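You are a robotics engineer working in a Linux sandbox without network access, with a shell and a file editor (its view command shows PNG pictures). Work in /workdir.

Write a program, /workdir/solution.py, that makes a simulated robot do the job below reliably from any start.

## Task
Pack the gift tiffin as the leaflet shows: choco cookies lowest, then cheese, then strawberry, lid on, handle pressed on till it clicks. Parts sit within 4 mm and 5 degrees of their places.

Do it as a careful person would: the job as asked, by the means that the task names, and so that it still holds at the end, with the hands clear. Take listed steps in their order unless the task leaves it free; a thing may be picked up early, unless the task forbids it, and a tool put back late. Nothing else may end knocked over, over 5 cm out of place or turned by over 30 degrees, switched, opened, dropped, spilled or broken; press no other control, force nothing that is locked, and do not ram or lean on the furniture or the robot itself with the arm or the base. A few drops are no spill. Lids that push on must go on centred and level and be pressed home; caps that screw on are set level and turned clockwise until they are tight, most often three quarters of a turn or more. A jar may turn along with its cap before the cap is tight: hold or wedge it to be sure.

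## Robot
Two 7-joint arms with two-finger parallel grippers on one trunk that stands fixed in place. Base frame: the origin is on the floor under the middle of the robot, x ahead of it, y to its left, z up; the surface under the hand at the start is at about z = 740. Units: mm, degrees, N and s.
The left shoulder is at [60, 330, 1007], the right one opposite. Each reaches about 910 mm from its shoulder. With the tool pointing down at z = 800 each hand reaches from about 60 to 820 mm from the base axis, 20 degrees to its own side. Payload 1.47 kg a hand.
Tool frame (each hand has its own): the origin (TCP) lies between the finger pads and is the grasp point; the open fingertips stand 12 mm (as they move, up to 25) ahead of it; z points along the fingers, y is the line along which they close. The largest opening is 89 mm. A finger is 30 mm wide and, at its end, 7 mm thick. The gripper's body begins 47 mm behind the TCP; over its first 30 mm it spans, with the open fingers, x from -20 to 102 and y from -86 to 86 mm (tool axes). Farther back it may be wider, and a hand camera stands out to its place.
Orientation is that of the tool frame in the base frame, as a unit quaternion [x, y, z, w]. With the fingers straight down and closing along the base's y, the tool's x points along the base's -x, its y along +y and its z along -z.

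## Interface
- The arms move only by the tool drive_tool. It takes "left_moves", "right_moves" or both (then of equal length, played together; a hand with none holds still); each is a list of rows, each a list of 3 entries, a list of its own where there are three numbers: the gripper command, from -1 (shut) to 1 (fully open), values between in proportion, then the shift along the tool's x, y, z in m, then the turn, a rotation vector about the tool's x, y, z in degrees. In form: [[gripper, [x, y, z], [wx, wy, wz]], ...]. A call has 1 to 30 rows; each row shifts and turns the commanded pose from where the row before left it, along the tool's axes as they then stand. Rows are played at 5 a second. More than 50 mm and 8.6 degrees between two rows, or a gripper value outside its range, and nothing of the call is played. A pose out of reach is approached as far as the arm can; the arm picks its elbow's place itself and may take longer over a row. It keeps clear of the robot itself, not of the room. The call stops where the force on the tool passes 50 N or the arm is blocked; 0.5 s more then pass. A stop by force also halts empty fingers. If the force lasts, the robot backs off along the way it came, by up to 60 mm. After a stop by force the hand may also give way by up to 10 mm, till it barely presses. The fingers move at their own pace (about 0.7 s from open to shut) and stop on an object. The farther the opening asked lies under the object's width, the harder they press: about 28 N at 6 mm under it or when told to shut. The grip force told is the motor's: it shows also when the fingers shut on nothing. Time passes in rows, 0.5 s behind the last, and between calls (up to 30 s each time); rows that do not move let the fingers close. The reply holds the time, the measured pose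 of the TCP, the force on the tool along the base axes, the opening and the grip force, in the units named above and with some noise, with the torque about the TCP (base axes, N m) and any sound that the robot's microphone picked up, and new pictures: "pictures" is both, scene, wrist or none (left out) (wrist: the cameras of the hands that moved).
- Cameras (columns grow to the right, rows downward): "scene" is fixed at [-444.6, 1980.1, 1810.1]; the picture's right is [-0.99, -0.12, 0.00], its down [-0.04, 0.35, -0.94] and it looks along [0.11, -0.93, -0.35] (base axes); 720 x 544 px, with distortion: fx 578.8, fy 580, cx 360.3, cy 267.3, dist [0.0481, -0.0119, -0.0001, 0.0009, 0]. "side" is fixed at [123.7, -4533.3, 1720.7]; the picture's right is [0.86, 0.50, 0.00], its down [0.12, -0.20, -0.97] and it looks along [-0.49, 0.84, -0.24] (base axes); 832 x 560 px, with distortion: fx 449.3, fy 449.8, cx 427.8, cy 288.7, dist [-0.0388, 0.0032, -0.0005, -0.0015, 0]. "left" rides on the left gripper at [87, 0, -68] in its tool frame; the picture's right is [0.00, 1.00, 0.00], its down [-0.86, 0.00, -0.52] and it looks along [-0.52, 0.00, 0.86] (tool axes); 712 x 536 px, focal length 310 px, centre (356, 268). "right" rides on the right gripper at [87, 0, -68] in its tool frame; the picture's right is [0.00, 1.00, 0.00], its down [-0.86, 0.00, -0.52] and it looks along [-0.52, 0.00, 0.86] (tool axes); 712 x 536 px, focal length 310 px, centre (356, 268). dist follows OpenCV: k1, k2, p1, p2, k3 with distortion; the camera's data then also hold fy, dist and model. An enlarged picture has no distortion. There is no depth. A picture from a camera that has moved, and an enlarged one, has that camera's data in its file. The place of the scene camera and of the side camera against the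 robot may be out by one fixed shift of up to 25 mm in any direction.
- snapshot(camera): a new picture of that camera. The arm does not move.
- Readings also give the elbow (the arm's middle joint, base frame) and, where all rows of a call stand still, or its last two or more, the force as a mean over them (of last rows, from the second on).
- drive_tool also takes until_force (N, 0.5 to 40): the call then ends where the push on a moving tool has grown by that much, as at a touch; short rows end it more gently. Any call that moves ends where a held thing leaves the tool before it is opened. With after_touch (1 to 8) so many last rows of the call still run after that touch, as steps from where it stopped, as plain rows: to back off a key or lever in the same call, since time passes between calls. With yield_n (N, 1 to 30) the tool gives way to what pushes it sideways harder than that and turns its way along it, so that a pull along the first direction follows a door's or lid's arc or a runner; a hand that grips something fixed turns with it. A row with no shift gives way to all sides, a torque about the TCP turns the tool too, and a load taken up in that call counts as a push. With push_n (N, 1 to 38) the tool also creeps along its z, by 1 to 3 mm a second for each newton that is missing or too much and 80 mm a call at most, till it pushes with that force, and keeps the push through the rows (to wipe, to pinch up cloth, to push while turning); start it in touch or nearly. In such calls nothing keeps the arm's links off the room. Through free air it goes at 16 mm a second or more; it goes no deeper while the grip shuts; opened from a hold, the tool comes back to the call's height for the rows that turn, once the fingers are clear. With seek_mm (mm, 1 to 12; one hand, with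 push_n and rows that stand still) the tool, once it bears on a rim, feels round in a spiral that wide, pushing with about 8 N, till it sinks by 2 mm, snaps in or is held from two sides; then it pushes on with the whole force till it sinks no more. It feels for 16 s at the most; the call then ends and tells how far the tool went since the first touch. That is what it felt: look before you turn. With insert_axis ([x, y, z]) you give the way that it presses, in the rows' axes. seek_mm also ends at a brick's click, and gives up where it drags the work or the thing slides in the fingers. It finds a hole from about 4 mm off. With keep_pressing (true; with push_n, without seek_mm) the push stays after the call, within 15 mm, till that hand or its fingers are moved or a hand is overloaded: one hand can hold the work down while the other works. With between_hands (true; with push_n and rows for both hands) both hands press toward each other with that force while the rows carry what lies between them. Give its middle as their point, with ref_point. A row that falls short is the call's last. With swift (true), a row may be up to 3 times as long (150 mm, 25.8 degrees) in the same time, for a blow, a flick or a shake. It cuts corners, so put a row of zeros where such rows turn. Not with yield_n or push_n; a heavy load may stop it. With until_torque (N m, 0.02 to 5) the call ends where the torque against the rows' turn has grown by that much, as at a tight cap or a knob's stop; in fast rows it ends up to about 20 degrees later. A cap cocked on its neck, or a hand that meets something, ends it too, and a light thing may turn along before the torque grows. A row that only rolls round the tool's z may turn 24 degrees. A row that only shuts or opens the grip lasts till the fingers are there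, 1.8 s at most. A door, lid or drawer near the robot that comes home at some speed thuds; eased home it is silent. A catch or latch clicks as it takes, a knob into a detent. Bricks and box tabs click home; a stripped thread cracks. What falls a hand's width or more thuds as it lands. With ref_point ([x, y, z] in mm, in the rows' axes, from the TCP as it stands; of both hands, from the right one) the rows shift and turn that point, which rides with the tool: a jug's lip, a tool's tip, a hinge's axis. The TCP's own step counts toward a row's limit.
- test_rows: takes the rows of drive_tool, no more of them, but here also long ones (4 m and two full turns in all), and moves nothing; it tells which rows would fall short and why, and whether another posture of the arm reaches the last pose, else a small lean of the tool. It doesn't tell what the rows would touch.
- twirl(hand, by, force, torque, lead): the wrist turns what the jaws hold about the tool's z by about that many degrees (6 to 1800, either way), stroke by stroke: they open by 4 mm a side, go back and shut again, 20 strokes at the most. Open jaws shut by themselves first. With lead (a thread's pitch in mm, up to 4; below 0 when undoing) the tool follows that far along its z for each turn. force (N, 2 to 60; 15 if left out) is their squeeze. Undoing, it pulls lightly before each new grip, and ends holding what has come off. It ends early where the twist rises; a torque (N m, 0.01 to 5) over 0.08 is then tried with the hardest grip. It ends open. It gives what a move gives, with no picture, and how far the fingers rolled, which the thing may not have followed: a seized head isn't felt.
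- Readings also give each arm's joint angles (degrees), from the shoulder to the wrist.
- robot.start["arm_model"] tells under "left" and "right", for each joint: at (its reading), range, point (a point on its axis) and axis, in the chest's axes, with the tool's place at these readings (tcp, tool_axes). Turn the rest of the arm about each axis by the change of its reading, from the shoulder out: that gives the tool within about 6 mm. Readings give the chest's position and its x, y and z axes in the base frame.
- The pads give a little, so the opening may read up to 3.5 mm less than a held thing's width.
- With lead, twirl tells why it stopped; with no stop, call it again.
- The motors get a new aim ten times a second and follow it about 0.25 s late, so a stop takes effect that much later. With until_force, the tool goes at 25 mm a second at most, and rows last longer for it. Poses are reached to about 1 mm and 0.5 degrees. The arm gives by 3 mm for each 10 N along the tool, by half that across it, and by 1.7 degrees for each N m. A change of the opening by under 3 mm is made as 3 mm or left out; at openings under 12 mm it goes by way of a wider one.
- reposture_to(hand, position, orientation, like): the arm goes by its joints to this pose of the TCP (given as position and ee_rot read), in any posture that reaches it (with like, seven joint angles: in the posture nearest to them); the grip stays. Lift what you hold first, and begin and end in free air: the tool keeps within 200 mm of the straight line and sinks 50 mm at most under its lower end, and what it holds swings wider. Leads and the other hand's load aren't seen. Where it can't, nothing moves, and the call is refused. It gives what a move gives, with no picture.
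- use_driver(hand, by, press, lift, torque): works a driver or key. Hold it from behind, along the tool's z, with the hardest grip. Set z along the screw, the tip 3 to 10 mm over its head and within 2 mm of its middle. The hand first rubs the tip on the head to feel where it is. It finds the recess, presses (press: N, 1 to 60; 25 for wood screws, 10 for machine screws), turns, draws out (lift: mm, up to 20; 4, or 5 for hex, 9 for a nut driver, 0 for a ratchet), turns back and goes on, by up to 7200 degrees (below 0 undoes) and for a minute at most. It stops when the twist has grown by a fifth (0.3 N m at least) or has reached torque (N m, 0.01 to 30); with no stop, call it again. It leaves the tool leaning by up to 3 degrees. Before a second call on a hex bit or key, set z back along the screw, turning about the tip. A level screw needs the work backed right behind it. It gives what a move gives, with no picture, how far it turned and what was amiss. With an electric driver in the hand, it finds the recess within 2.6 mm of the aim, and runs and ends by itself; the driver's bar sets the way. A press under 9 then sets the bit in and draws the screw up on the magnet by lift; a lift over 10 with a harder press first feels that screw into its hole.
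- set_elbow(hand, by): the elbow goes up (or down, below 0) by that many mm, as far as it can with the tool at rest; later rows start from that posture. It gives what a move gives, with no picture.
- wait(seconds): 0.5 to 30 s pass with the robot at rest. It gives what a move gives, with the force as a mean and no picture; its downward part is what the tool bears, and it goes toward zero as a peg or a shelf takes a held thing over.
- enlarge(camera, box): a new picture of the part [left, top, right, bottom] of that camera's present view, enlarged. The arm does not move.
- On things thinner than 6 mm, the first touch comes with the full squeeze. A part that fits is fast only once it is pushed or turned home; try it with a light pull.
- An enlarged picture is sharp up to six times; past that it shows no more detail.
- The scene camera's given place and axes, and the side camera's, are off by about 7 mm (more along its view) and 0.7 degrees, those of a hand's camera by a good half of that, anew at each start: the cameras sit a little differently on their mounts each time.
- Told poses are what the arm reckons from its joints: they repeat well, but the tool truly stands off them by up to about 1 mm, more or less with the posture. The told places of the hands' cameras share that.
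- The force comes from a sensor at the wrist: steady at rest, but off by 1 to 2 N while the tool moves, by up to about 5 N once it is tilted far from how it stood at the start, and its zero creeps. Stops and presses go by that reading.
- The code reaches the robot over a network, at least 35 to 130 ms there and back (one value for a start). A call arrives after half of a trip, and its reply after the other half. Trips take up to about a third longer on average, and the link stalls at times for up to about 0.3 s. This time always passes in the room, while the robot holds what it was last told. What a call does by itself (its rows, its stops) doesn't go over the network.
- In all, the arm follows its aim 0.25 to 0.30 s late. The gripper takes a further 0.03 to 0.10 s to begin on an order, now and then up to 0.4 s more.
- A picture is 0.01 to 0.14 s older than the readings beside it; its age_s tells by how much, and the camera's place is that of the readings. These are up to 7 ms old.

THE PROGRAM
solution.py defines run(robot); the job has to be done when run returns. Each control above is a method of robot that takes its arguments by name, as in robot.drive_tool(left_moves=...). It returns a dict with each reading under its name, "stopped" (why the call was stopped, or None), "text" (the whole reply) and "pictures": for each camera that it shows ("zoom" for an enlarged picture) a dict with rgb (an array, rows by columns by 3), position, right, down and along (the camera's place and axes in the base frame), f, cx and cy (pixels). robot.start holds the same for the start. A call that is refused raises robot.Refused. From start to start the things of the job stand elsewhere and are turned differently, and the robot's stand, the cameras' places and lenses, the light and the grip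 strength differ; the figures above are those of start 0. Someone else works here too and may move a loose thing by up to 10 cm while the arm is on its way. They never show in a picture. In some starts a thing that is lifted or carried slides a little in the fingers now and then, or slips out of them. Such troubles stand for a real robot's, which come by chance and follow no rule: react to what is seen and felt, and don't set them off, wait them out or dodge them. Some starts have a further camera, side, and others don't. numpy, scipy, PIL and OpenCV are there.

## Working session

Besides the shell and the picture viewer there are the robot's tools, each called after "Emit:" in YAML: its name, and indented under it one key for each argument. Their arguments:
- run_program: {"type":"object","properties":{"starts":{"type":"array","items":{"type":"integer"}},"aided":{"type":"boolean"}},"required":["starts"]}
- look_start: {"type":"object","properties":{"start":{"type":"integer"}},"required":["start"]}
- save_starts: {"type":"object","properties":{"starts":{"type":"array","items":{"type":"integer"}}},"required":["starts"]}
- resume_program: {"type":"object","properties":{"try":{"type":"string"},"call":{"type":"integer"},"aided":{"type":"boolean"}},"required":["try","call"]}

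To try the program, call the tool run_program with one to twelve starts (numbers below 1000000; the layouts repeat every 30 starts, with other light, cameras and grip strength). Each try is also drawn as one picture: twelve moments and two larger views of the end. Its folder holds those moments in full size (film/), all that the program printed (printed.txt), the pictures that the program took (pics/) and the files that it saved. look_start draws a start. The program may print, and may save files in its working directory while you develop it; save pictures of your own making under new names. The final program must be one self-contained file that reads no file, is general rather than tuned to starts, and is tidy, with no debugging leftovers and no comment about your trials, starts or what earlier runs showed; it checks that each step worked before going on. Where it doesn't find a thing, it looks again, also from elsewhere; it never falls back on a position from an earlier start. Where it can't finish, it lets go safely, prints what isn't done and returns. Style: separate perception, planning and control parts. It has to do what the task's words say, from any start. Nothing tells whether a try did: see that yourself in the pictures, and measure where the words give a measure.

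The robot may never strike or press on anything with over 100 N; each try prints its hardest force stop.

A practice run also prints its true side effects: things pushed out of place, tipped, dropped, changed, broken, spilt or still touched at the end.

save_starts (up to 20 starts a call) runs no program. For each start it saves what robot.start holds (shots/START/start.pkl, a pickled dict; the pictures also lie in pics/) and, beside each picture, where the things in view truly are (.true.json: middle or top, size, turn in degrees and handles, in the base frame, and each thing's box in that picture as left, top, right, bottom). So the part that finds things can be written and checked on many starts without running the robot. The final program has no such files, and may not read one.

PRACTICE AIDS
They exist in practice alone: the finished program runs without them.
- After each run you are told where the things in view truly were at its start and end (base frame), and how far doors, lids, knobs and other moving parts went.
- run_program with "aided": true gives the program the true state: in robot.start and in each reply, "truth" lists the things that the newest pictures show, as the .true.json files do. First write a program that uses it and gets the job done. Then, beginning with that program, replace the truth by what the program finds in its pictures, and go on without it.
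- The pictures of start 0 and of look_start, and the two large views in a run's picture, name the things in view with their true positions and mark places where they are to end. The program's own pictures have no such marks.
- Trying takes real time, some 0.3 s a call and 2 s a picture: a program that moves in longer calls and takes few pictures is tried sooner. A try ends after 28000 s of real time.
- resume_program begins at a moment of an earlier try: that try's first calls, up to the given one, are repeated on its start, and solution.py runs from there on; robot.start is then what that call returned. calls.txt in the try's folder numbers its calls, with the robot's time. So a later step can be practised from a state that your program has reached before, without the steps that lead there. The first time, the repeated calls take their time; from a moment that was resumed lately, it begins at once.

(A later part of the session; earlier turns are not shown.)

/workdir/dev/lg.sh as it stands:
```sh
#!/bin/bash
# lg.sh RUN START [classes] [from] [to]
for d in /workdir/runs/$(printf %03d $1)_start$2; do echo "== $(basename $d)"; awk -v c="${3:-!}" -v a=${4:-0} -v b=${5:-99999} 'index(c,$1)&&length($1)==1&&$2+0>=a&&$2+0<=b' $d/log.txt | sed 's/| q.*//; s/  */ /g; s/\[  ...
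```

```bash
cd /workdir/dev; ./lg.sh 27 90 '!>+' 0 130 | grep -v TOUCH; ./lg.sh 27 90 '!>+' 330 435;  grep -h 'REFUSED' /workdir/runs/027*/log.txt | cut -c1-300
```

```text
== 027_start90
+ 19 t46 repos r n0 [399.7 -150. 1079.8] e [-0.1 0. -0.1] 0.2 F [-0.5 -0.4 0.1] w 88.9 0.1 
+ 25 fit fit_rods 2 0.76 0.76 vis 1.00 hue 0.35 moved [-0.3 1. 0.] 
+ 25 fit fit_rods 2 0.76 0.76 vis 1.00 hue 0.35 moved [-0.3 0.1 0.] 
+ 25 fit fit_rods 2 0.73 0.73 vis 1.00 hue 0.29 moved [0.6 -0.3 -0.] 
+ 25 fit fit_rods 2 0.53 0.53 vis 1.00 hue 0.30 moved [-1. 0.1 0.] 
+ 25 fit fit_rods 2 0.69 0.69 vis 1.00 hue 0.31 moved [0.4 0.2 0.] 
+ 25 fit fit_rods 2 0.61 0.61 vis 1.00 hue 0.37 moved [0.8 -0.7 -0.] 
+ 25 fit fit_rods 2 0.54 0.54 vis 1.00 hue 0.34 moved [0.3 0.1 0.] 
+ 25 fit fit_rods 2 0.71 0.71 vis 1.00 hue 0.31 moved [-1. -0.1 0.] 
+ 25 fit fit_rods 2 0.89 0.89 vis 1.00 hue 0.30 moved [0.6 0.1 -0.] 
+ 25 fit fit_rods 2 0.89 0.89 vis 1.00 hue 0.30 moved [0.7 -0.9 -0.] 
+ 25 fit fit_rods 2 0.57 0.57 vis 1.00 hue 0.35 moved [0.2 0.1 0.] 
+ 25 fit fit_rods 2 0.56 0.56 vis 1.00 hue 0.35 moved [0.2 -0.9 -0.] 
+ 25 fit fit_rods 2 0.72 0.72 vis 1.00 hue 0.34 moved [0. 0.3 0.] 
+ 25 fit fit_rods 2 0.89 0.89 vis 1.00 hue 0.30 moved [-1.3 0. 0.] 
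+ 25 fit fit_rods 2 0.75 0.75 vis 1.00 hue 0.33 moved [-0.2 -0.2 0.] 
+ 25 fit fit_rods 2 0.71 0.71 vis 1.00 hue 0.35 moved [0.1 1.2 0.] 
+ 25 fit fit_rods 2 0.71 0.71 vis 1.00 hue 0.35 moved [0.1 0.2 0.] 
+ 25 fit fit_rods 2 0.71 0.71 vis 1.00 hue 0.35 moved [0.1 -0.7 -0.] 
+ 25 fit fit_rods 2 0.55 0.55 vis 1.00 hue 0.35 moved [-0.8 0.1 0.] 
+ 25 fit fit_rods 2 0.74 0.74 vis 1.00 hue 0.37 moved [-0.4 1. 0.] 
+ 25 fit fit_rods 2 0.55 0.55 vis 1.00 hue 0.36 moved [-0. 0.2 0.] 
+ 25 fit fit_rods 2 0.70 0.70 vis 1.00 hue 0.35 moved [-1.8 0.1 0.] 
+ 25 fit fit_rods 2 0.56 0.56 vis 1.00 hue 0.36 moved [-0.5 -0. 0.] 
+ 25 fit fit_rods 2 0.58 0.58 vis 1.00 hue 0.37 moved [1.2 0.2 -0.] 
+ 25 fit fit_rods 2 0.55 0.55 vis 1.00 hue 0.37 moved [-0.8 0.3 0.] 
+ 25 fit fit_rods 2 0.71 0.71 vis 1.00 hue 0.33 moved [0. 0.1 0.] 
+ 25 fit fit_rods 2 0.90 0.90 vis 1.00 hue 0.27 moved [1.4 -0. -0.] 
+ 25 fit fit_rods 2 0.73 0.73 vis 1.00 hue 0.33 moved [0.1 -0.4 0.] 
+ 25 fit fit_rods 2 0.58 0.58 vis 1.00 hue 0.35 moved [-0.3 0.8 0.] 
+ 25 fit fit_rods 2 0.57 0.57 vis 1.00 hue 0.35 moved [-0.2 -0.1 0.] 
+ 25 fit fit_rods 2 0.90 0.90 vis 1.00 hue 0.27 moved [-0.6 0.9 0.] 
+ 25 fit fit_rods 2 0.90 0.90 vis 1.00 hue 0.27 moved [-0.6 -0.1 0.] 
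+ 25 fit fit_rods 2 0.90 0.90 vis 1.00 hue 0.27 moved [-0.5 -1.1 -0.] 
+ 25 fit fit_rods 2 0.56 0.56 vis 1.00 hue 0.32 moved [-0.1 -0.3 0.] 
+ 25 fit fit_rods 2 0.59 0.59 vis 1.00 hue 0.33 moved [1.1 -0.3 -0.] 
+ 25 fit fit_rods 2 0.68 0.68 vis 1.00 hue 0.28 moved [-0.5 -0.2 0.] 
+ 25 fit fit_rods 2 0.53 0.53 vis 1.00 hue 0.26 moved [1.3 0. -0.] 
+ 25 fit fit_rods 2 0.77 0.77 vis 1.00 hue 0.27 moved [-0.8 0. 0.] 
+ 25 fit fit_rods 2 0.79 0.79 vis 1.00 hue 0.33 moved [0.5 -0.1 -0.] 
+ 25 fit fit_rods 2 0.59 0.59 vis 1.00 hue 0.34 moved [-0.8 -0.4 0.] 
+ 25 fit fit_rods 2 0.58 0.58 vis 1.00 hue 0.35 moved [0.7 0.2 0.] 
+ 25 fit fit_rods 2 0.56 0.56 vis 1.00 hue 0.33 moved [0.6 0.7 0.] 
+ 25 fit fit_rods 2 0.57 0.57 vis 1.00 hue 0.33 moved [0.6 -0.3 -0.] 
+ 25 fit fit_rods 2 0.79 0.79 vis 1.00 hue 0.33 moved [-1.5 -0.2 0.] 
+ 25 fit fit_rods 2 0.60 0.60 vis 1.00 hue 0.33 moved [0. -0.2 0.] 
+ 25 fit fit_rods 2 0.60 0.60 vis 1.00 hue 0.34 moved [-0.2 1. 0.] 
+ 25 fit fit_rods 2 0.59 0.59 vis 1.00 hue 0.34 moved [-0.1 0. 0.] 
+ 25 fit fit_rods 2 0.58 0.58 vis 1.00 hue 0.34 moved [-0.1 -1. -0.] 
+ 25 fit fit_rods 2 0.42 0.42 vis 1.00 hue 0.34 moved [0.3 -0.2 0.] 
+ 25 fit fit_rods 2 0.58 0.58 vis 1.00 hue 0.33 moved [-0.7 0.6 0.] 
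+ 25 fit measure_rods 2 0.89 0.89 vis 1.00 hue 0.30 moved [-2. -0. -0.] ERR [-0.9 1.1 0.5] yaw 1.7 tilt 0.0/0
> 25 pick tin left
+ 27 fit follow enamel tin 0.79 0.78 vis 1.00 hue 0.01 moved [-2.9 -2.6 -0.] ERR [-1.8 -2. 0.5] yaw -0.3 tilt 0.0/0
+ 29 fit follow enamel tin 0.71 0.92 vis 0.87 hue 0.01 moved [-0.3 -0.6 -0.] ERR [-2.1 -2.6 0.5] yaw 0.2 tilt 0.0/0
! 33 held enamel tin 0.91 0.93 vis 0.63 hue 0.01 slid [-3.7 -0.1 0.1] [-0.4 -0.6 3.3] ERR [-0.4 -1.5 -1.6] yaw -0.4 tilt 0.6/0
> 33 seat
+ 36 held enamel tin 0.76 0.95 vis 0.63 hue 0.01 slid [-0. -0. -0.] [-0. 0.1 0.] ERR [1.9 0.8 -1.6] yaw -0.0 tilt 0.5/1
+ 36 fit line_up frame 0.81 0.90 vis 0.63 hue 0.01 moved [1.9 0.3 -0.] ERR [1. 1.4 0.5] yaw -0.5 tilt 0.0/0
+ 49 fit fit_rods 2 0.65 0.65 vis 1.00 hue 0.11 moved [-0.2 0.2 0.] 
+ 49 fit fit_rods 2 0.66 0.66 vis 1.00 hue 0.11 moved [0.7 -0.2 0.] 
+ 49 fit fit_rods 2 0.59 0.59 vis 1.00 hue 0.13 moved [-0. 0.5 0.] 
+ 49 fit fit_rods 2 0.59 0.59 vis 1.00 hue 0.13 moved [-0. -0.4 0.] 
+ 49 fit fit_rods 2 0.62 0.62 vis 1.00 hue 0.12 moved [-0.1 0.2 0.] 
+ 49 fit fit_rods 2 0.53 0.53 vis 1.00 hue 0.14 moved [-0.1 -0.3 0.] 
+ 49 fit fit_rods 2 0.78 0.78 vis 1.00 hue 0.11 moved [-0.1 0.5 0.] 
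+ 49 fit fit_rods 2 0.78 0.78 vis 1.00 hue 0.10 moved [-0. -0.5 0.] 
+ 49 fit fit_rods 2 0.79 0.79 vis 1.00 hue 0.03 moved [1.3 -0.6 -0.] 
+ 49 fit fit_rods 2 0.71 0.71 vis 1.00 hue 0.05 moved [0.9 0.7 0.] 
+ 49 fit fit_rods 2 0.60 0.60 vis 1.00 hue 0.16 moved [1.1 -0.2 0.] 
+ 49 fit fit_rods 2 0.63 0.63 vis 1.00 hue 0.15 moved [-0.6 -0.3 0.] 
+ 49 fit fit_rods 2 0.79 0.79 vis 1.00 hue 0.02 moved [-0.6 0.3 0.] 
+ 49 fit fit_rods 2 0.90 0.90 vis 1.00 hue 0.02 moved [1. 0.5 -0.] 
+ 49 fit fit_rods 2 0.89 0.89 vis 1.00 hue 0.02 moved [1.1 -0.4 -0.] 
+ 49 fit fit_rods 2 0.60 0.60 vis 1.00 hue 0.16 moved [-0.7 -0.3 0.] 
+ 49 fit fit_rods 2 0.61 0.61 vis 1.00 hue 0.14 moved [0.7 -0.4 0.] 
+ 49 fit fit_rods 2 0.74 0.74 vis 1.00 hue 0.10 moved [0.5 0.7 0.] 
+ 49 fit fit_rods 2 0.89 0.89 vis 1.00 hue 0.02 moved [-0.9 0.4 0.] 
+ 49 fit fit_rods 2 0.90 0.90 vis 1.00 hue 0.01 moved [-0.8 -0.6 0.] 
+ 49 fit fit_rods 2 0.61 0.61 vis 1.00 hue 0.14 moved [-1.2 0.4 0.] 
+ 49 fit fit_rods 2 0.73 0.73 vis 1.00 hue 0.12 moved [0.6 0.7 0.] 
+ 49 fit fit_rods 2 0.73 0.73 vis 1.00 hue 0.11 moved [0.6 -0.3 0.] 
+ 49 fit fit_rods 2 0.58 0.58 vis 1.00 hue 0.13 moved [-0.1 0.5 0.] 
+ 49 fit fit_rods 2 0.59 0.59 vis 1.00 hue 0.14 moved [0.1 -0.3 0.] 
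+ 49 fit fit_rods 2 0.66 0.66 vis 1.00 hue 0.10 moved [0.4 -0.7 0.] 
+ 49 fit fit_rods 2 0.49 0.49 vis 1.00 hue 0.13 moved [0.2 0.3 0.] 
+ 49 fit fit_rods 2 0.74 0.74 vis 1.00 hue 0.16 moved [-0.1 1. 0.] 
+ 49 fit fit_rods 2 0.74 0.74 vis 1.00 hue 0.16 moved [-0. 0. 0.] 
+ 49 fit fit_rods 2 0.73 0.73 vis 1.00 hue 0.16 moved [0. -1. 0.] 
+ 49 fit fit_rods 2 0.69 0.69 vis 1.00 hue 0.10 moved [0. 0.2 0.] 
+ 49 fit fit_rods 2 0.89 0.89 vis 1.00 hue 0.02 moved [1.4 0.2 0.] 
+ 49 fit fit_rods 2 0.72 0.72 vis 1.00 hue 0.11 moved [-0.1 -0. 0.] 
+ 49 fit fit_rods 2 0.72 0.72 vis 1.00 hue 0.12 moved [-0.2 -0.9 -0.] 
+ 49 fit fit_rods 2 0.58 0.58 vis 1.00 hue 0.14 moved [-0.2 0.1 0.] 
+ 49 fit fit_rods 2 0.67 0.67 vis 1.00 hue 0.07 moved [0.8 0.4 0.] 
+ 49 fit fit_rods 2 0.89 0.89 vis 1.00 hue 0.02 moved [-0.5 0.1 0.] 
+ 49 fit fit_rods 2 0.89 0.89 vis 1.00 hue 0.03 moved [-0.5 -0.9 0.] 
+ 49 fit fit_rods 2 0.53 0.53 vis 1.00 hue 0.10 moved [-0.4 0. 0.] 
+ 49 fit fit_rods 2 0.57 0.57 vis 1.00 hue 0.13 moved [0.9 0.1 0.] 
+ 49 fit fit_rods 2 0.68 0.68 vis 1.00 hue 0.03 moved [-0.4 -0. 0.] 
+ 49 fit fit_rods 2 0.68 0.68 vis 1.00 hue 0.06 moved [-0.9 -0.8 0.] 
+ 49 fit fit_rods 2 0.76 0.76 vis 1.00 hue 0.01 moved [-0.8 0.2 0.] 
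+ 49 fit fit_rods 2 0.75 0.75 vis 1.00 hue 0.12 moved [0.5 0.2 0.] 
+ 49 fit fit_rods 2 0.75 0.75 vis 1.00 hue 0.12 moved [0.6 -0.8 0.] 
+ 49 fit fit_rods 2 0.71 0.71 vis 1.00 hue 0.15 moved [-0.9 -0.8 0.] 
+ 49 fit fit_rods 2 0.57 0.57 vis 1.00 hue 0.02 moved [-0.6 -0. 0.] 
+ 49 fit fit_rods 2 0.55 0.55 vis 1.00 hue 0.12 moved [0.2 0.2 0.] 
+ 49 fit fit_rods 2 0.75 0.75 vis 1.00 hue 0.12 moved [-1.4 0.1 -0.] 
+ 49 fit fit_rods 2 0.70 0.70 vis 1.00 hue 0.11 moved [-1.1 -0.8 0.] 
+ 49 fit measure_rods 2 0.89 0.89 vis 1.00 hue 0.03 moved [0.2 0.6 -0.] ERR [-0.7 0.8 -0.5] yaw 2.0 tilt 0.0/0
+ 49 best locate_in_seat enamel tin 0.61 0.70 vis 1.00 hue 0.01 moved [-1.1 0.7 -3.2] tilt 1.5 ERR [-2.8 0.9 -3.7] yaw -0.2 tilt 1.5/0
> 49 pick choco cookies left
+ 51 fit follow choco 0.88 0.60 vis 0.69 hue 0.01 moved [-0.6 -3.1 -0.] ERR [-0.5 -2.4 -0.] yaw 0.0 tilt 0.0/0
+ 53 fit follow choco 0.50 0.87 vis 0.63 hue 0.03 moved [0.4 -0.4 -0.] ERR [-0.1 -2.8 -0.] yaw 0.0 tilt 0.0/0
! 57 held choco 0.94 0.93 vis 0.40 hue 0.07 slid [-3.4 0. 2.5] [-0. 0. -0.] ERR [-0.2 -2.4 -2.4] yaw 0.0 tilt 0.4/0
> 57 seat
+ 60 held choco 0.95 0.89 vis 0.40 hue 0.06 slid [0.4 -0. -0.4] [-0. -0. 0.] ERR [2.4 -1.4 -2.4] yaw 0.0 tilt 0.5/0
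+ 60 fit line_up frame 0.89 0.79 vis 0.98 hue 0.01 moved [2.8 -1. -0.] ERR [2.1 -0.3 -0.5] yaw -0.2 tilt 0.0/0
+ 68 came_along False 0.37 0.21 vis 0.42 hue 0.31 0.52 0.54 vis 0.62 hue 0.06
+ 73 fit fit_rods 2 0.77 0.77 vis 1.00 hue 0.11 moved [1.5 0.3 -0.] 
+ 73 fit fit_rods 2 0.58 0.58 vis 1.00 hue 0.12 moved [-0.2 0.1 0.] 
+ 73 fit fit_rods 2 0.59 0.59 vis 1.00 hue 0.07 moved [0.4 0.2 0.] 
+ 73 fit fit_rods 2 0.60 0.60 vis 1.00 hue 0.12 moved [-0.3 -0.1 0.] 
+ 73 fit fit_rods 2 0.65 0.65 vis 1.00 hue 0.11 moved [1.1 0.2 0.] 
+ 73 fit fit_rods 2 0.78 0.78 vis 1.00 hue 0.10 moved [-0.4 0.1 0.] 
+ 73 fit fit_rods 2 0.76 0.76 vis 1.00 hue 0.03 moved [0.8 0.1 0.] 
+ 73 fit fit_rods 2 0.78 0.78 vis 1.00 hue 0.04 moved [1.1 -0.8 -0.] 
+ 73 fit fit_rods 2 0.68 0.68 vis 1.00 hue 0.08 moved [0.2 0.4 0.] 
+ 73 fit fit_rods 2 0.65 0.65 vis 1.00 hue 0.11 moved [-0.7 -0.1 0.] 
+ 73 fit fit_rods 2 0.60 0.60 vis 1.00 hue 0.09 moved [-0.1 0.3 0.] 
+ 73 fit fit_rods 2 0.78 0.78 vis 1.00 hue 0.04 moved [-0.9 0. 0.] 
+ 73 fit fit_rods 2 0.88 0.88 vis 1.00 hue 0.05 moved [0.6 0.2 0.] 
+ 73 fit fit_rods 2 0.87 0.87 vis 1.00 hue 0.04 moved [0.7 -0.8 -0.] 
+ 73 fit fit_rods 2 0.55 0.55 vis 1.00 hue 0.09 moved [-0.3 0.2 0.] 
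+ 73 fit fit_rods 2 0.61 0.61 vis 1.00 hue 0.13 moved [0.6 -0.6 0.] 
+ 73 fit fit_rods 2 0.71 0.71 vis 1.00 hue 0.08 moved [-0.5 0.6 0.] 
+ 73 fit fit_rods 2 0.88 0.88 vis 1.00 hue 0.04 moved [-1.3 -0. 0.] 
+ 73 fit fit_rods 2 0.77 0.77 vis 1.00 hue 0.08 moved [0.2 0.1 0.] 
+ 73 fit fit_rods 2 0.69 0.69 vis 1.00 hue 0.12 moved [1.6 0.2 -0.] 
+ 73 fit fit_rods 2 0.72 0.72 vis 1.00 hue 0.11 moved [0.2 0.3 0.] 
+ 73 fit fit_rods 2 0.73 0.73 vis 1.00 hue 0.11 moved [0.2 -0.7 0.] 
+ 73 fit fit_rods 2 0.57 0.57 vis 1.00 hue 0.10 moved [-0.9 0.4 0.] 
+ 73 fit fit_rods 2 0.69 0.69 vis 1.00 hue 0.12 moved [-0.3 0.9 0.] 
+ 73 fit fit_rods 2 0.69 0.69 vis 1.00 hue 0.12 moved [-0.2 -0. 0.] 
+ 73 fit fit_rods 2 0.67 0.67 vis 1.00 hue 0.11 moved [-0.1 0. 0.] 
+ 73 fit fit_rods 2 0.67 0.67 vis 1.00 hue 0.11 moved [0.8 -0.3 0.] 
+ 73 fit fit_rods 2 0.47 0.47 vis 1.00 hue 0.13 moved [0.1 0. 0.] 
+ 73 fit fit_rods 2 0.75 0.75 vis 1.00 hue 0.16 moved [-0.4 0.8 0.] 
+ 73 fit fit_rods 2 0.76 0.76 vis 1.00 hue 0.16 moved [-0.4 -0.2 0.] 
+ 73 fit fit_rods 2 0.68 0.68 vis 1.00 hue 0.11 moved [-1.2 0.4 0.] 
+ 73 fit fit_rods 2 0.90 0.90 vis 1.00 hue 0.05 moved [0.8 1. -0.] 
+ 73 fit fit_rods 2 0.90 0.90 vis 1.00 hue 0.05 moved [1. 0. 0.] 
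+ 73 fit fit_rods 2 0.73 0.73 vis 1.00 hue 0.09 moved [-0.2 -0.4 0.] 
+ 73 fit fit_rods 2 0.75 0.75 vis 1.00 hue 0.15 moved [-2.2 -0.4 -0.] 
+ 73 fit fit_rods 2 0.72 0.72 vis 1.00 hue 0.05 moved [0.9 0.9 0.] 
+ 73 fit fit_rods 2 0.71 0.71 vis 1.00 hue 0.06 moved [0.8 -0. 0.] 
+ 73 fit fit_rods 2 0.91 0.91 vis 1.00 hue 0.05 moved [-0.9 -0.2 0.] 
+ 73 fit fit_rods 2 0.75 0.75 vis 1.00 hue 0.10 moved [0.1 -0.4 0.] 
+ 73 fit fit_rods 2 0.59 0.59 vis 1.00 hue 0.13 moved [0.8 0.7 0.] 
+ 73 fit fit_rods 2 0.74 0.74 vis 1.00 hue 0.14 moved [0.4 0.1 0.] 
+ 73 fit fit_rods 2 0.72 0.72 vis 1.00 hue 0.06 moved [-0.9 -0.3 0.] 
+ 73 fit fit_rods 2 0.58 0.58 vis 1.00 hue 0.11 moved [-0.1 -0.4 0.] 
+ 73 fit fit_rods 2 0.76 0.76 vis 1.00 hue 0.12 moved [0. 0.8 0.] 
+ 73 fit fit_rods 2 0.76 0.76 vis 1.00 hue 0.12 moved [0.1 -0.1 0.] 
+ 73 fit fit_rods 2 0.73 0.73 vis 1.00 hue 0.14 moved [-1.4 -0.1 -0.] 
+ 73 fit fit_rods 2 0.63 0.63 vis 1.00 hue 0.14 moved [-0.5 -0.4 0.] 
+ 73 fit fit_rods 2 0.62 0.62 vis 1.00 hue 0.13 moved [1.4 0.1 -0.] 
+ 73 fit fit_rods 2 0.59 0.59 vis 1.00 hue 0.12 moved [0. -0.2 0.] 
+ 73 fit fit_rods 2 0.76 0.76 vis 1.00 hue 0.12 moved [-1.8 -0.3 -0.] 
+ 73 fit measure_rods 2 0.88 0.88 vis 1.00 hue 0.05 moved [-0.2 -0. -0.] ERR [-0.9 0.8 -0.5] yaw 2.2 tilt 0.0/0
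+ 73 best locate_in_seat choco 0.52 0.63 vis 0.74 hue 0.01 moved [1.8 1.7 -2.5] tilt 1.7 ERR [0.5 2.5 -3.] yaw 0.0 tilt 1.7/0
> 73 pick tin left
+ 75 fit follow enamel tin 0.86 0.78 vis 1.00 hue 0.02 moved [-0.9 2.3 -0.] ERR [1.4 2.3 0.5] yaw 0.5 tilt 0.0/0
+ 77 fit follow enamel tin 0.65 0.89 vis 0.86 hue 0.02 moved [-0.8 0.8 -0.] ERR [0.6 3.1 0.5] yaw -0.2 tilt 0.0/0
! 81 held enamel tin 0.78 0.92 vis 0.61 hue 0.02 slid [-4.6 0.1 -1.] [0.1 -0.3 -4.6] ERR [1.2 0.9 -2.] yaw 0.4 tilt 0.6/0
> 81 seat
+ 84 held enamel tin 0.68 0.93 vis 0.61 hue 0.03 slid [-0. 0. 0.] [0. 0.1 -0.] ERR [2.2 0.3 -1.8] yaw 0.2 tilt 0.0/1
+ 84 fit line_up frame 0.79 0.66 vis 0.57 hue 0.01 moved [3.3 -0.7 -0.] ERR [2.4 0.1 -0.5] yaw 4.6 tilt 0.0/0
+ 97 fit fit_rods 2 0.67 0.67 vis 1.00 hue 0.08 moved [0.6 0.1 0.] 
+ 97 fit fit_rods 2 0.66 0.66 vis 1.00 hue 0.09 moved [1.5 -0.2 -0.] 
+ 97 fit fit_rods 2 0.64 0.64 vis 1.00 hue 0.13 moved [0.6 0.2 0.] 
+ 97 fit fit_rods 2 0.61 0.61 vis 1.00 hue 0.14 moved [-0.8 -0.1 0.] 
+ 97 fit fit_rods 2 0.60 0.60 vis 1.00 hue 0.12 moved [0.5 -0.1 0.] 
+ 97 fit fit_rods 2 0.80 0.80 vis 1.00 hue 0.09 moved [0.2 1.1 0.] 
+ 97 fit fit_rods 2 0.81 0.81 vis 1.00 hue 0.09 moved [0.3 0.1 0.] 
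+ 97 fit fit_rods 2 0.80 0.80 vis 1.00 hue 0.09 moved [0.5 -0.8 0.] 
+ 97 fit fit_rods 2 0.59 0.59 vis 1.00 hue 0.03 moved [0.1 0. 0.] 
+ 97 fit fit_rods 2 0.72 0.72 vis 1.00 hue 0.08 moved [-0.1 0.8 0.] 
+ 97 fit fit_rods 2 0.62 0.62 vis 1.00 hue 0.15 moved [-0. 0.2 0.] 
+ 97 fit fit_rods 2 0.80 0.80 vis 1.00 hue 0.08 moved [-1.5 -0.1 -0.] 
+ 97 fit fit_rods 2 0.79 0.79 vis 1.00 hue 0.03 moved [-0. 0. 0.] 
+ 97 fit fit_rods 2 0.89 0.89 vis 1.00 hue 0.01 moved [1.5 0.2 -0.] 
+ 97 fit fit_rods 2 0.74 0.74 vis 1.00 hue 0.02 moved [-0.4 -0. 0.] 
+ 97 fit fit_rods 2 0.63 0.63 vis 1.00 hue 0.14 moved [-0.1 -0.7 0.] 
+ 97 fit fit_rods 2 0.59 0.59 vis 1.00 hue 0.11 moved [-0.5 0.1 0.] 
+ 97 fit fit_rods 2 0.90 0.90 vis 1.00 hue 0.01 moved [-0.5 0.9 0.] 
+ 97 fit fit_rods 2 0.90 0.90 vis 1.00 hue 0.01 moved [-0.4 -0. 0.] 
+ 97 fit fit_rods 2 0.73 0.73 vis 1.00 hue 0.03 moved [1.1 0.1 0.] 
+ 97 fit fit_rods 2 0.62 0.62 vis 1.00 hue 0.13 moved [-0.5 0.2 0.] 
+ 97 fit fit_rods 2 0.75 0.75 vis 1.00 hue 0.08 moved [1.1 0.3 0.] 
+ 97 fit fit_rods 2 0.75 0.75 vis 1.00 hue 0.08 moved [1.2 -0.7 -0.] 
+ 97 fit fit_rods 2 0.56 0.56 vis 1.00 hue 0.10 moved [0.3 -0.1 0.] 
+ 97 fit fit_rods 2 0.72 0.72 vis 1.00 hue 0.04 moved [-0.7 -0.1 0.] 
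+ 97 fit fit_rods 2 0.63 0.63 vis 1.00 hue 0.05 moved [1. -0.5 0.] 
+ 97 fit fit_rods 2 0.47 0.47 vis 1.00 hue 0.14 moved [0.3 0.1 0.] 
+ 97 fit fit_rods 2 0.54 0.54 vis 1.00 hue 0.14 moved [-0.7 0.3 0.] 
+ 97 fit fit_rods 2 0.78 0.78 vis 1.00 hue 0.13 moved [0.5 0.3 0.] 
+ 97 fit fit_rods 2 0.78 0.78 vis 1.00 hue 0.13 moved [0.6 -0.7 0.] 
< truncated lines 210-509 >
...ods 2 0.55 0.55 vis 1.00 hue 0.94 moved [0. -0.1 0.] 
+ 373 fit fit_rods 2 0.65 0.65 vis 1.00 hue 0.81 moved [-0.3 0.3 0.] 
+ 373 fit fit_rods 2 0.63 0.63 vis 1.00 hue 0.81 moved [0.1 -0.5 0.] 
+ 373 fit fit_rods 2 0.67 0.67 vis 1.00 hue 0.82 moved [0.2 0. 0.] 
+ 373 fit fit_rods 2 0.67 0.67 vis 1.00 hue 0.82 moved [0.4 -0.9 0.] 
+ 373 fit measure_rods 2 0.80 0.80 vis 1.00 hue 0.81 moved [-0.1 0.2 -0.] ERR [-0.2 0.4 0.5] yaw 2.0 tilt 0.0/0
+ 377 fit fit_rods 1 0.60 0.60 vis 1.00 hue 0.63 moved [-1.2 0.1 -0.] 
+ 377 fit fit_rods 1 0.60 0.60 vis 1.00 hue 0.75 moved [-0.9 -0.2 0.] 
+ 377 fit fit_rods 1 0.61 0.61 vis 1.00 hue 0.85 moved [-0.6 -0.6 0.] 
+ 377 fit fit_rods 1 0.59 0.59 vis 1.00 hue 0.90 moved [-0.2 -0.8 0.] 
+ 377 fit fit_rods 1 0.46 0.46 vis 1.00 hue 0.91 moved [-0.2 -0.6 0.] 
+ 377 fit fit_rods 1 0.96 0.96 vis 1.00 hue 0.65 moved [1.6 0.3 -0.] 
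+ 377 fit fit_rods 1 0.97 0.97 vis 1.00 hue 0.65 moved [1.9 -0.1 -0.] 
+ 377 fit fit_rods 1 0.97 0.97 vis 1.00 hue 0.66 moved [2.3 -0.5 -0.] 
+ 377 fit fit_rods 1 0.62 0.62 vis 1.00 hue 0.66 moved [1.8 0.8 -0.] 
+ 377 fit fit_rods 1 0.58 0.58 vis 1.00 hue 0.85 moved [-1.2 -0.6 -0.] 
+ 377 fit fit_rods 1 0.96 0.96 vis 1.00 hue 0.65 moved [-0.3 0. 0.] 
+ 377 fit fit_rods 1 0.97 0.97 vis 1.00 hue 0.65 moved [0. -0.3 0.] 
+ 377 fit fit_rods 1 0.96 0.96 vis 1.00 hue 0.66 moved [0.3 -0.7 0.] 
+ 377 fit fit_rods 1 0.94 0.94 vis 1.00 hue 0.66 moved [0.7 -1.2 -0.] 
+ 377 fit fit_rods 1 0.78 0.78 vis 1.00 hue 0.69 moved [0.8 -1.1 -0.] 
+ 377 fit fit_rods 1 0.96 0.96 vis 1.00 hue 0.65 moved [-2.2 -0.2 -0.] 
+ 377 fit fit_rods 1 0.97 0.97 vis 1.00 hue 0.65 moved [-1.9 -0.5 -0.] 
+ 377 fit fit_rods 1 0.96 0.96 vis 1.00 hue 0.66 moved [-1.6 -1. -0.] 
+ 377 fit fit_rods 1 0.93 0.93 vis 1.00 hue 0.66 moved [-1.2 -1.4 -0.] 
+ 377 fit fit_rods 1 0.86 0.86 vis 1.00 hue 0.69 moved [-0.9 -1.7 -0.] 
+ 377 fit fit_rods 1 0.54 0.54 vis 1.00 hue 0.71 moved [0.6 -0. 0.] 
+ 377 fit fit_rods 1 0.53 0.53 vis 1.00 hue 0.72 moved [1. -0.4 0.] 
+ 377 fit fit_rods 1 0.48 0.48 vis 1.00 hue 0.73 moved [1. -0.1 0.] 
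+ 377 fit fit_rods 1 0.52 0.52 vis 1.00 hue 0.73 moved [-0.4 0.7 0.] 
+ 377 fit fit_rods 1 0.62 0.62 vis 1.00 hue 0.74 moved [-1.3 0.4 -0.] 
+ 378 held carrying 0.76 0.76 vis 0.55 hue 0.67 slid [-0. -0. 0.1] [0.2 0.1 -0.] ERR [-0.4 -0.5 1.] yaw -0.9 tilt 0.0/1
+ 378 fit line_up frame 0.76 0.74 vis 0.67 hue 0.13 moved [3.4 -0.7 -0.] ERR [3.2 -0.3 0.5] yaw 0.4 tilt 0.0/0
+ 382 t810 drive l n25 [372.2 161.1 973.3] e [0.8 -0.7 23.] 0.3 F [-1.4 0.7 1.8] w 17.5 28.2 TOUCH 
! 382 TROUBLE the handle stopped 17 mm above the seat
> 382 recover handle
+ 383 t812 wait l n0 [372.2 161.1 973.3] e [0. 0. -0.] 0.0 F [-1.3 0.5 1.1] w 17.5 27.9 
> 384 seat
+ 389 fit fit_rods 2 0.68 0.68 vis 1.00 hue 0.69 moved [1.6 0.3 -0.] 
+ 389 fit fit_rods 2 0.67 0.67 vis 1.00 hue 0.77 moved [0. 0.3 0.] 
+ 389 fit fit_rods 2 0.62 0.62 vis 1.00 hue 0.81 moved [-0.2 0.5 0.] 
+ 389 fit fit_rods 2 0.62 0.62 vis 1.00 hue 0.81 moved [0. -0.4 0.] 
+ 389 fit fit_rods 2 0.64 0.64 vis 1.00 hue 0.90 moved [1.4 -0.1 -0.] 
+ 389 fit fit_rods 2 0.76 0.76 vis 1.00 hue 0.67 moved [0.1 0.1 0.] 
+ 389 fit fit_rods 2 0.77 0.77 vis 1.00 hue 0.60 moved [1.3 0.2 -0.] 
+ 389 fit fit_rods 2 0.67 0.67 vis 1.00 hue 0.66 moved [-0.8 -0.2 0.] 
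+ 389 fit fit_rods 2 0.69 0.69 vis 1.00 hue 0.79 moved [0.8 0.2 0.] 
+ 389 fit fit_rods 2 0.61 0.61 vis 1.00 hue 0.86 moved [0.2 0. 0.] 
+ 389 fit fit_rods 2 0.67 0.67 vis 1.00 hue 0.72 moved [0.6 0.3 0.] 
+ 389 fit fit_rods 2 0.77 0.77 vis 1.00 hue 0.59 moved [-0.5 -0.3 0.] 
+ 389 fit fit_rods 2 0.83 0.83 vis 1.00 hue 0.80 moved [1.1 0.2 0.] 
+ 389 fit fit_rods 2 0.68 0.68 vis 1.00 hue 0.79 moved [-0.9 -0.1 0.] 
+ 389 fit fit_rods 2 0.62 0.62 vis 1.00 hue 0.78 moved [0.2 -0. 0.] 
+ 389 fit fit_rods 2 0.65 0.65 vis 1.00 hue 0.73 moved [-1.2 -0.1 -0.] 
+ 389 fit fit_rods 2 0.76 0.76 vis 1.00 hue 0.75 moved [0.4 0.4 0.] 
+ 389 fit fit_rods 2 0.83 0.83 vis 1.00 hue 0.80 moved [-0.8 -0.2 0.] 
+ 389 fit fit_rods 2 0.68 0.68 vis 1.00 hue 0.78 moved [0.5 -0.1 0.] 
+ 389 fit fit_rods 2 0.58 0.58 vis 1.00 hue 0.80 moved [-0. -0.8 0.] 
+ 389 fit fit_rods 2 0.85 0.85 vis 0.77 hue 0.75 moved [0.4 0.3 0.] 
+ 389 fit fit_rods 2 0.74 0.74 vis 0.89 hue 0.79 moved [-0. -0.5 0.] 
+ 389 fit fit_rods 2 0.62 0.62 vis 1.00 hue 0.79 moved [-0.2 0. 0.] 
+ 389 fit fit_rods 2 0.64 0.64 vis 1.00 hue 0.79 moved [-1.2 -0.5 -0.] 
+ 389 fit fit_rods 2 0.52 0.52 vis 1.00 hue 0.88 moved [0.1 -0. 0.] 
+ 389 fit fit_rods 2 0.51 0.51 vis 1.00 hue 0.85 moved [0. 0. 0.] 
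+ 389 fit fit_rods 2 0.62 0.62 vis 1.00 hue 0.84 moved [0.5 0.7 0.] 
+ 389 fit fit_rods 2 0.61 0.61 vis 1.00 hue 0.84 moved [0.6 -0.2 0.] 
+ 389 fit fit_rods 2 0.74 0.74 vis 1.00 hue 0.80 moved [0.3 0.5 0.] 
+ 389 fit fit_rods 2 0.73 0.73 vis 1.00 hue 0.79 moved [0.2 -0.3 0.] 
+ 389 fit fit_rods 2 0.49 0.49 vis 1.00 hue 0.91 moved [-0.4 -0.5 0.] 
+ 389 fit fit_rods 2 0.66 0.66 vis 1.00 hue 0.81 moved [-0.1 -0. 0.] 
+ 389 fit fit_rods 2 0.76 0.76 vis 1.00 hue 0.77 moved [0.1 0.5 0.] 
+ 389 fit fit_rods 2 0.75 0.75 vis 1.00 hue 0.77 moved [0.3 -0.4 0.] 
+ 389 fit fit_rods 2 0.60 0.60 vis 1.00 hue 0.82 moved [-0.1 0.5 0.] 
+ 389 fit fit_rods 2 0.59 0.59 vis 1.00 hue 0.83 moved [0.2 -0.1 0.] 
+ 389 fit fit_rods 2 0.80 0.80 vis 1.00 hue 0.82 moved [-0.7 0.7 0.] 
+ 389 fit fit_rods 2 0.79 0.79 vis 1.00 hue 0.81 moved [-0.6 -0.3 0.] 
+ 389 fit fit_rods 2 0.76 0.76 vis 1.00 hue 0.67 moved [1. 0.2 0.] 
+ 389 fit fit_rods 2 0.70 0.70 vis 1.00 hue 0.72 moved [0.1 -0.4 0.] 
+ 389 fit fit_rods 2 0.62 0.62 vis 1.00 hue 0.86 moved [0.6 0.1 0.] 
+ 389 fit fit_rods 2 0.67 0.67 vis 1.00 hue 0.83 moved [-0.2 -0.4 0.] 
+ 389 fit fit_rods 2 0.77 0.77 vis 1.00 hue 0.71 moved [-1.1 0.7 -0.] 
+ 389 fit fit_rods 2 0.76 0.76 vis 1.00 hue 0.67 moved [-0.9 -0.2 0.] 
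+ 389 fit fit_rods 2 0.76 0.76 vis 1.00 hue 0.80 moved [0.4 -0.1 0.] 
+ 389 fit fit_rods 2 0.65 0.65 vis 1.00 hue 0.92 moved [-1.1 -0.2 0.] 
+ 389 fit fit_rods 2 0.62 0.62 vis 1.00 hue 0.80 moved [0.1 -0.1 0.] 
+ 389 fit fit_rods 2 0.64 0.64 vis 1.00 hue 0.82 moved [0.2 0.3 0.] 
+ 389 fit fit_rods 2 0.65 0.65 vis 1.00 hue 0.84 moved [0.7 -0.4 0.] 
+ 389 fit fit_rods 2 0.76 0.76 vis 1.00 hue 0.80 moved [-1.5 -0.5 -0.] 
+ 389 fit measure_rods 2 0.79 0.79 vis 1.00 hue 0.81 moved [0.3 -0.1 -0.] ERR [0. 0.3 0.5] yaw 2.1 tilt 0.0/0
+ 393 fit fit_rods 1 0.62 0.62 vis 1.00 hue 0.63 moved [-1.8 0. -0.] 
+ 393 fit fit_rods 1 0.61 0.61 vis 1.00 hue 0.76 moved [-1.5 -0.3 -0.] 
+ 393 fit fit_rods 1 0.61 0.61 vis 1.00 hue 0.85 moved [-1.2 -0.7 -0.] 
+ 393 fit fit_rods 1 0.57 0.57 vis 1.00 hue 0.89 moved [-0.8 -0.9 -0.] 
+ 393 fit fit_rods 1 0.47 0.47 vis 1.00 hue 0.88 moved [-0.2 -0.7 0.] 
+ 393 fit fit_rods 1 0.97 0.97 vis 1.00 hue 0.64 moved [1. 0.1 0.] 
+ 393 fit fit_rods 1 0.97 0.97 vis 1.00 hue 0.65 moved [1.3 -0.2 -0.] 
+ 393 fit fit_rods 1 0.95 0.95 vis 1.00 hue 0.65 moved [1.7 -0.7 -0.] 
+ 393 fit fit_rods 1 0.76 0.76 vis 1.00 hue 0.65 moved [1.7 -0.3 -0.] 
+ 393 fit fit_rods 1 0.65 0.65 vis 1.00 hue 0.68 moved [1.5 0.5 -0.] 
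+ 393 fit fit_rods 1 0.97 0.97 vis 1.00 hue 0.64 moved [-0.9 -0.1 0.] 
+ 393 fit fit_rods 1 0.96 0.96 vis 1.00 hue 0.65 moved [-0.6 -0.5 0.] 
+ 393 fit fit_rods 1 0.95 0.95 vis 1.00 hue 0.66 moved [-0.3 -0.9 0.] 
+ 393 fit fit_rods 1 0.94 0.94 vis 1.00 hue 0.66 moved [0.1 -1.3 -0.] 
+ 393 fit fit_rods 1 0.88 0.88 vis 1.00 hue 0.68 moved [0.4 -1.7 -0.] 
+ 393 fit fit_rods 1 0.53 0.53 vis 1.00 hue 0.71 moved [1.9 0. -0.] 
+ 393 fit fit_rods 1 0.79 0.79 vis 1.00 hue 0.66 moved [-1.9 0.2 -0.] 
+ 393 fit fit_rods 1 0.95 0.95 vis 1.00 hue 0.66 moved [-2.2 -1.1 -0.] 
+ 393 fit fit_rods 1 0.92 0.92 vis 1.00 hue 0.65 moved [-1.8 -1.5 -0.] 
+ 393 fit fit_rods 1 0.83 0.83 vis 1.00 hue 0.69 moved [-1.4 -1.8 -0.] 
+ 393 fit fit_rods 1 0.53 0.53 vis 1.00 hue 0.71 moved [0. -0.1 0.] 
+ 393 fit fit_rods 1 0.52 0.52 vis 1.00 hue 0.71 moved [0.3 -0.5 0.] 
+ 393 fit fit_rods 1 0.47 0.47 vis 1.00 hue 0.73 moved [0.3 -0.1 0.] 
+ 393 fit fit_rods 1 0.48 0.48 vis 1.00 hue 0.73 moved [0.6 -0.4 0.] 
+ 393 fit fit_rods 1 0.46 0.46 vis 1.00 hue 0.73 moved [-0.3 0.8 0.] 
+ 394 held carrying 0.76 0.76 vis 0.55 hue 0.67 slid [0.2 -0. 0.1] [0.4 0. -0.] ERR [-0.7 0.6 1.3] yaw -0.7 tilt 0.7/1
+ 394 fit line_up frame 0.77 0.75 vis 0.67 hue 0.13 moved [3.1 -0.6 -0.] ERR [3.2 -0.3 0.5] yaw 0.4 tilt 0.0/0
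+ 398 t839 drive l n25 [374.1 161. 973.4] e [-0.3 -0.7 23.1] 0.3 F [-2. 1. 2.1] w 17.5 28.0 TOUCH 
! 398 TROUBLE the handle stopped 17 mm above the seat
> 398 recover handle
+ 399 t840 wait l n0 [374.2 161. 973.4] e [0.1 0. 0.] 0.0 F [-1.8 1. 1.6] w 17.5 28.0 
> 400 seat
+ 405 fit fit_rods 2 0.79 0.79 vis 1.00 hue 0.69 moved [1.7 0.6 -0.] 
+ 405 fit fit_rods 2 0.66 0.66 vis 1.00 hue 0.78 moved [-0.3 0.2 0.] 
+ 405 fit fit_rods 2 0.67 0.67 vis 1.00 hue 0.68 moved [0.7 0.2 0.] 
+ 405 fit fit_rods 2 0.63 0.63 vis 1.00 hue 0.81 moved [-0.2 -0.4 0.] 
+ 405 fit fit_rods 2 0.62 0.62 vis 1.00 hue 0.87 moved [1.1 -0.1 0.] 
+ 405 fit fit_rods 2 0.80 0.80 vis 1.00 hue 0.69 moved [-0.2 0.1 0.] 
+ 405 fit fit_rods 2 0.80 0.80 vis 1.00 hue 0.60 moved [0.9 0.1 0.] 
+ 405 fit fit_rods 2 0.68 0.68 vis 1.00 hue 0.69 moved [-1.1 -0.3 0.] 
+ 405 fit fit_rods 2 0.69 0.69 vis 1.00 hue 0.83 moved [0.5 0.1 0.] 
+ 405 fit fit_rods 2 0.60 0.60 vis 1.00 hue 0.90 moved [-0.1 0.1 0.] 
+ 405 fit fit_rods 2 0.68 0.68 vis 1.00 hue 0.73 moved [0.2 0.2 0.] 
+ 405 fit fit_rods 2 0.81 0.81 vis 1.00 hue 0.61 moved [-0.9 -0.3 0.] 
+ 405 fit fit_rods 2 0.82 0.82 vis 1.00 hue 0.81 moved [0.7 0.2 0.] 
+ 405 fit fit_rods 2 0.62 0.62 vis 1.00 hue 0.80 moved [-0.2 -0.3 0.] 
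+ 405 fit fit_rods 2 0.61 0.61 vis 1.00 hue 0.79 moved [-0.2 -0. 0.] 
+ 405 fit fit_rods 2 0.67 0.67 vis 1.00 hue 0.73 moved [-1.6 -0.2 -0.] 
+ 405 fit fit_rods 2 0.76 0.76 vis 1.00 hue 0.75 moved [0.1 0.3 0.] 
+ 405 fit fit_rods 2 0.80 0.80 vis 1.00 hue 0.79 moved [-1. -0.1 0.] 
+ 405 fit fit_rods 2 0.66 0.66 vis 1.00 hue 0.77 moved [0.1 -0.1 0.] 
+ 405 fit fit_rods 2 0.46 0.46 vis 1.00 hue 0.93 moved [0.6 0.6 0.] 
+ 405 fit fit_rods 2 0.75 0.75 vis 0.98 hue 0.75 moved [0.1 0.3 0.] 
+ 405 fit fit_rods 2 0.75 0.75 vis 0.98 hue 0.75 moved [0.3 -0.7 0.] 
+ 405 fit fit_rods 2 0.61 0.61 vis 1.00 hue 0.77 moved [-0.5 -0. 0.] 
+ 405 fit fit_rods 2 0.62 0.62 vis 1.00 hue 0.77 moved [-0.4 -0.9 0.] 
+ 405 fit fit_rods 2 0.49 0.49 vis 1.00 hue 0.88 moved [-0.2 -0.1 0.] 
+ 405 fit fit_rods 2 0.49 0.49 vis 1.00 hue 0.85 moved [-0.3 0.1 0.] 
+ 405 fit fit_rods 2 0.65 0.65 vis 1.00 hue 0.84 moved [1.3 0.4 -0.] 
+ 405 fit fit_rods 2 0.63 0.63 vis 1.00 hue 0.84 moved [0.3 -0.1 0.] 
+ 405 fit fit_rods 2 0.74 0.74 vis 1.00 hue 0.80 moved [-0. 0.6 0.] 
+ 405 fit fit_rods 2 0.73 0.73 vis 1.00 hue 0.80 moved [-0. -0.3 0.] 
+ 405 fit fit_rods 2 0.59 0.59 vis 1.00 hue 0.86 moved [0.2 0.7 0.] 
+ 405 fit fit_rods 2 0.64 0.64 vis 1.00 hue 0.83 moved [-0.5 -0. 0.] 
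+ 405 fit fit_rods 2 0.81 0.81 vis 1.00 hue 0.81 moved [0.9 0.2 0.] 
+ 405 fit fit_rods 2 0.78 0.78 vis 1.00 hue 0.77 moved [-0.2 -0.4 0.] 
+ 405 fit fit_rods 2 0.64 0.64 vis 1.00 hue 0.83 moved [-0.4 0.5 0.] 
+ 405 fit fit_rods 2 0.59 0.59 vis 1.00 hue 0.85 moved [-0.3 -0.1 0.] 
+ 405 fit fit_rods 2 0.74 0.74 vis 1.00 hue 0.83 moved [-0.8 0.6 0.] 
+ 405 fit fit_rods 2 0.80 0.80 vis 1.00 hue 0.82 moved [-0.9 -0.2 0.] 
+ 405 fit fit_rods 2 0.77 0.77 vis 1.00 hue 0.70 moved [0.7 0.2 0.] 
+ 405 fit fit_rods 2 0.72 0.72 vis 1.00 hue 0.74 moved [-0.4 -0.4 0.] 
+ 405 fit fit_rods 2 0.63 0.63 vis 1.00 hue 0.88 moved [0.2 0.2 0.] 
+ 405 fit fit_rods 2 0.70 0.70 vis 1.00 hue 0.84 moved [-0.6 -0.3 0.] 
+ 405 fit fit_rods 2 0.72 0.72 vis 1.00 hue 0.77 moved [0.8 0. 0.] 
+ 405 fit fit_rods 2 0.78 0.78 vis 1.00 hue 0.71 moved [-1.2 -0.3 -0.] 
+ 405 fit fit_rods 2 0.78 0.78 vis 1.00 hue 0.79 moved [0. -0.1 0.] 
+ 405 fit fit_rods 2 0.66 0.66 vis 1.00 hue 0.89 moved [-1.4 -0. -0.] 
+ 405 fit fit_rods 2 0.64 0.64 vis 1.00 hue 0.82 moved [-0.6 -0.4 0.] 
+ 405 fit fit_rods 2 0.70 0.70 vis 1.00 hue 0.82 moved [-0.1 0.6 0.] 
+ 405 fit fit_rods 2 0.70 0.70 vis 1.00 hue 0.83 moved [0.2 -0.3 0.] 
+ 405 fit fit_rods 2 0.78 0.78 vis 1.00 hue 0.79 moved [-1.8 -0.5 -0.] 
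+ 405 fit measure_rods 2 0.81 0.81 vis 1.00 hue 0.81 moved [-0.2 -0. 0.] ERR [-0.1 0.2 0.5] yaw 2.1 tilt 0.0/0
+ 409 fit fit_rods 1 0.61 0.61 vis 1.00 hue 0.63 moved [-1.5 0.1 -0.] 
+ 409 fit fit_rods 1 0.62 0.62 vis 1.00 hue 0.75 moved [-1.2 -0.3 -0.] 
+ 409 fit fit_rods 1 0.61 0.61 vis 1.00 hue 0.86 moved [-0.9 -0.7 0.] 
+ 409 fit fit_rods 1 0.59 0.59 vis 1.00 hue 0.90 moved [-0.5 -0.9 0.] 
+ 409 fit fit_rods 1 0.48 0.48 vis 1.00 hue 0.91 moved [-0.3 -0.7 0.] 
+ 409 fit fit_rods 1 0.97 0.97 vis 1.00 hue 0.64 moved [1.3 0.2 -0.] 
+ 409 fit fit_rods 1 0.96 0.96 vis 1.00 hue 0.65 moved [1.7 -0.2 -0.] 
+ 409 fit fit_rods 1 0.97 0.97 vis 1.00 hue 0.65 moved [2. -0.6 -0.] 
+ 409 fit fit_rods 1 0.76 0.76 vis 1.00 hue 0.66 moved [2. -0.1 -0.] 
+ 409 fit fit_rods 1 0.65 0.65 vis 1.00 hue 0.69 moved [1.5 1.2 -0.] 
+ 409 fit fit_rods 1 0.97 0.97 vis 1.00 hue 0.64 moved [-0.6 -0. 0.] 
+ 409 fit fit_rods 1 0.97 0.97 vis 1.00 hue 0.65 moved [-0.2 -0.4 0.] 
+ 409 fit fit_rods 1 0.96 0.96 vis 1.00 hue 0.66 moved [0.1 -0.8 0.] 
+ 409 fit fit_rods 1 0.94 0.94 vis 1.00 hue 0.65 moved [0.4 -1.3 -0.] 
+ 409 fit fit_rods 1 0.88 0.88 vis 1.00 hue 0.68 moved [0.7 -1.7 -0.] 
+ 409 fit fit_rods 1 0.95 0.95 vis 1.00 hue 0.65 moved [-2.5 -0.2 -0.] 
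+ 409 fit fit_rods 1 0.96 0.96 vis 1.00 hue 0.64 moved [-2.2 -0.6 -0.] 
+ 409 fit fit_rods 1 0.96 0.96 vis 1.00 hue 0.66 moved [-1.8 -1.1 -0.] 
+ 409 fit fit_rods 1 0.93 0.93 vis 1.00 hue 0.65 moved [-1.5 -1.5 -0.] 
+ 409 fit fit_rods 1 0.85 0.85 vis 1.00 hue 0.69 moved [-1.1 -1.8 -0.] 
+ 409 fit fit_rods 1 0.54 0.54 vis 1.00 hue 0.70 moved [0.3 -0.1 0.] 
+ 409 fit fit_rods 1 0.54 0.54 vis 1.00 hue 0.71 moved [0.7 -0.5 0.] 
+ 409 fit fit_rods 1 0.49 0.49 vis 1.00 hue 0.73 moved [0.7 -0.1 0.] 
+ 409 fit fit_rods 1 0.40 0.40 vis 1.00 hue 0.73 moved [0.2 0.8 0.] 
+ 409 fit fit_rods 1 0.49 0.49 vis 1.00 hue 0.74 moved [0.4 0.8 0.] 
+ 410 held carrying 0.76 0.76 vis 0.55 hue 0.67 slid [-0.2 -0. 0.2] [0.1 -0. -0.] ERR [-0.6 0.1 1.1] yaw -1.0 tilt 0.6/1
+ 410 fit line_up frame 0.78 0.70 vis 0.67 hue 0.13 moved [3.5 -0.5 -0.] ERR [3.3 -0.3 0.5] yaw 0.4 tilt 0.0/0
+ 414 t868 drive l n25 [369.5 161.4 971.8] e [0.4 0.4 21.3] 0.2 F [-1.4 0.7 0.4] w 17.5 27.7 TOUCH 
! 415 t871 drive l n5 [370.5 161.9 959.6] e [1. 0.5 -12.2] 1.2 F [-2.8 -0.1 1.] w 17.5 27.4 stopped in row 5 (left hand): it sank and bears again, or is held from two sides; the commanded pose is now 
+ 432 best locate_in_seat carrying 0.98 0.67 vis 1.00 hue 0.02 moved [2.5 0.4 -6.4] tilt 1.0 ERR [1.4 1. -6.9] yaw 0.5 tilt 1.0/0
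> 432 recover handle
+ 433 t899 wait l n0 [424. 160.5 1057.1] e [0. 0.4 0.1] 0.4 F [-0.6 -0.4 0.4] w 30.4 0.1 
! 236 reposture_to REFUSED it found no way there; nothing moved
! 33 reposture_to REFUSED it found no way there; nothing moved
! 96 reposture_to REFUSED it found no way there; nothing moved
! 155 reposture_to REFUSED it found no way there; nothing moved
```

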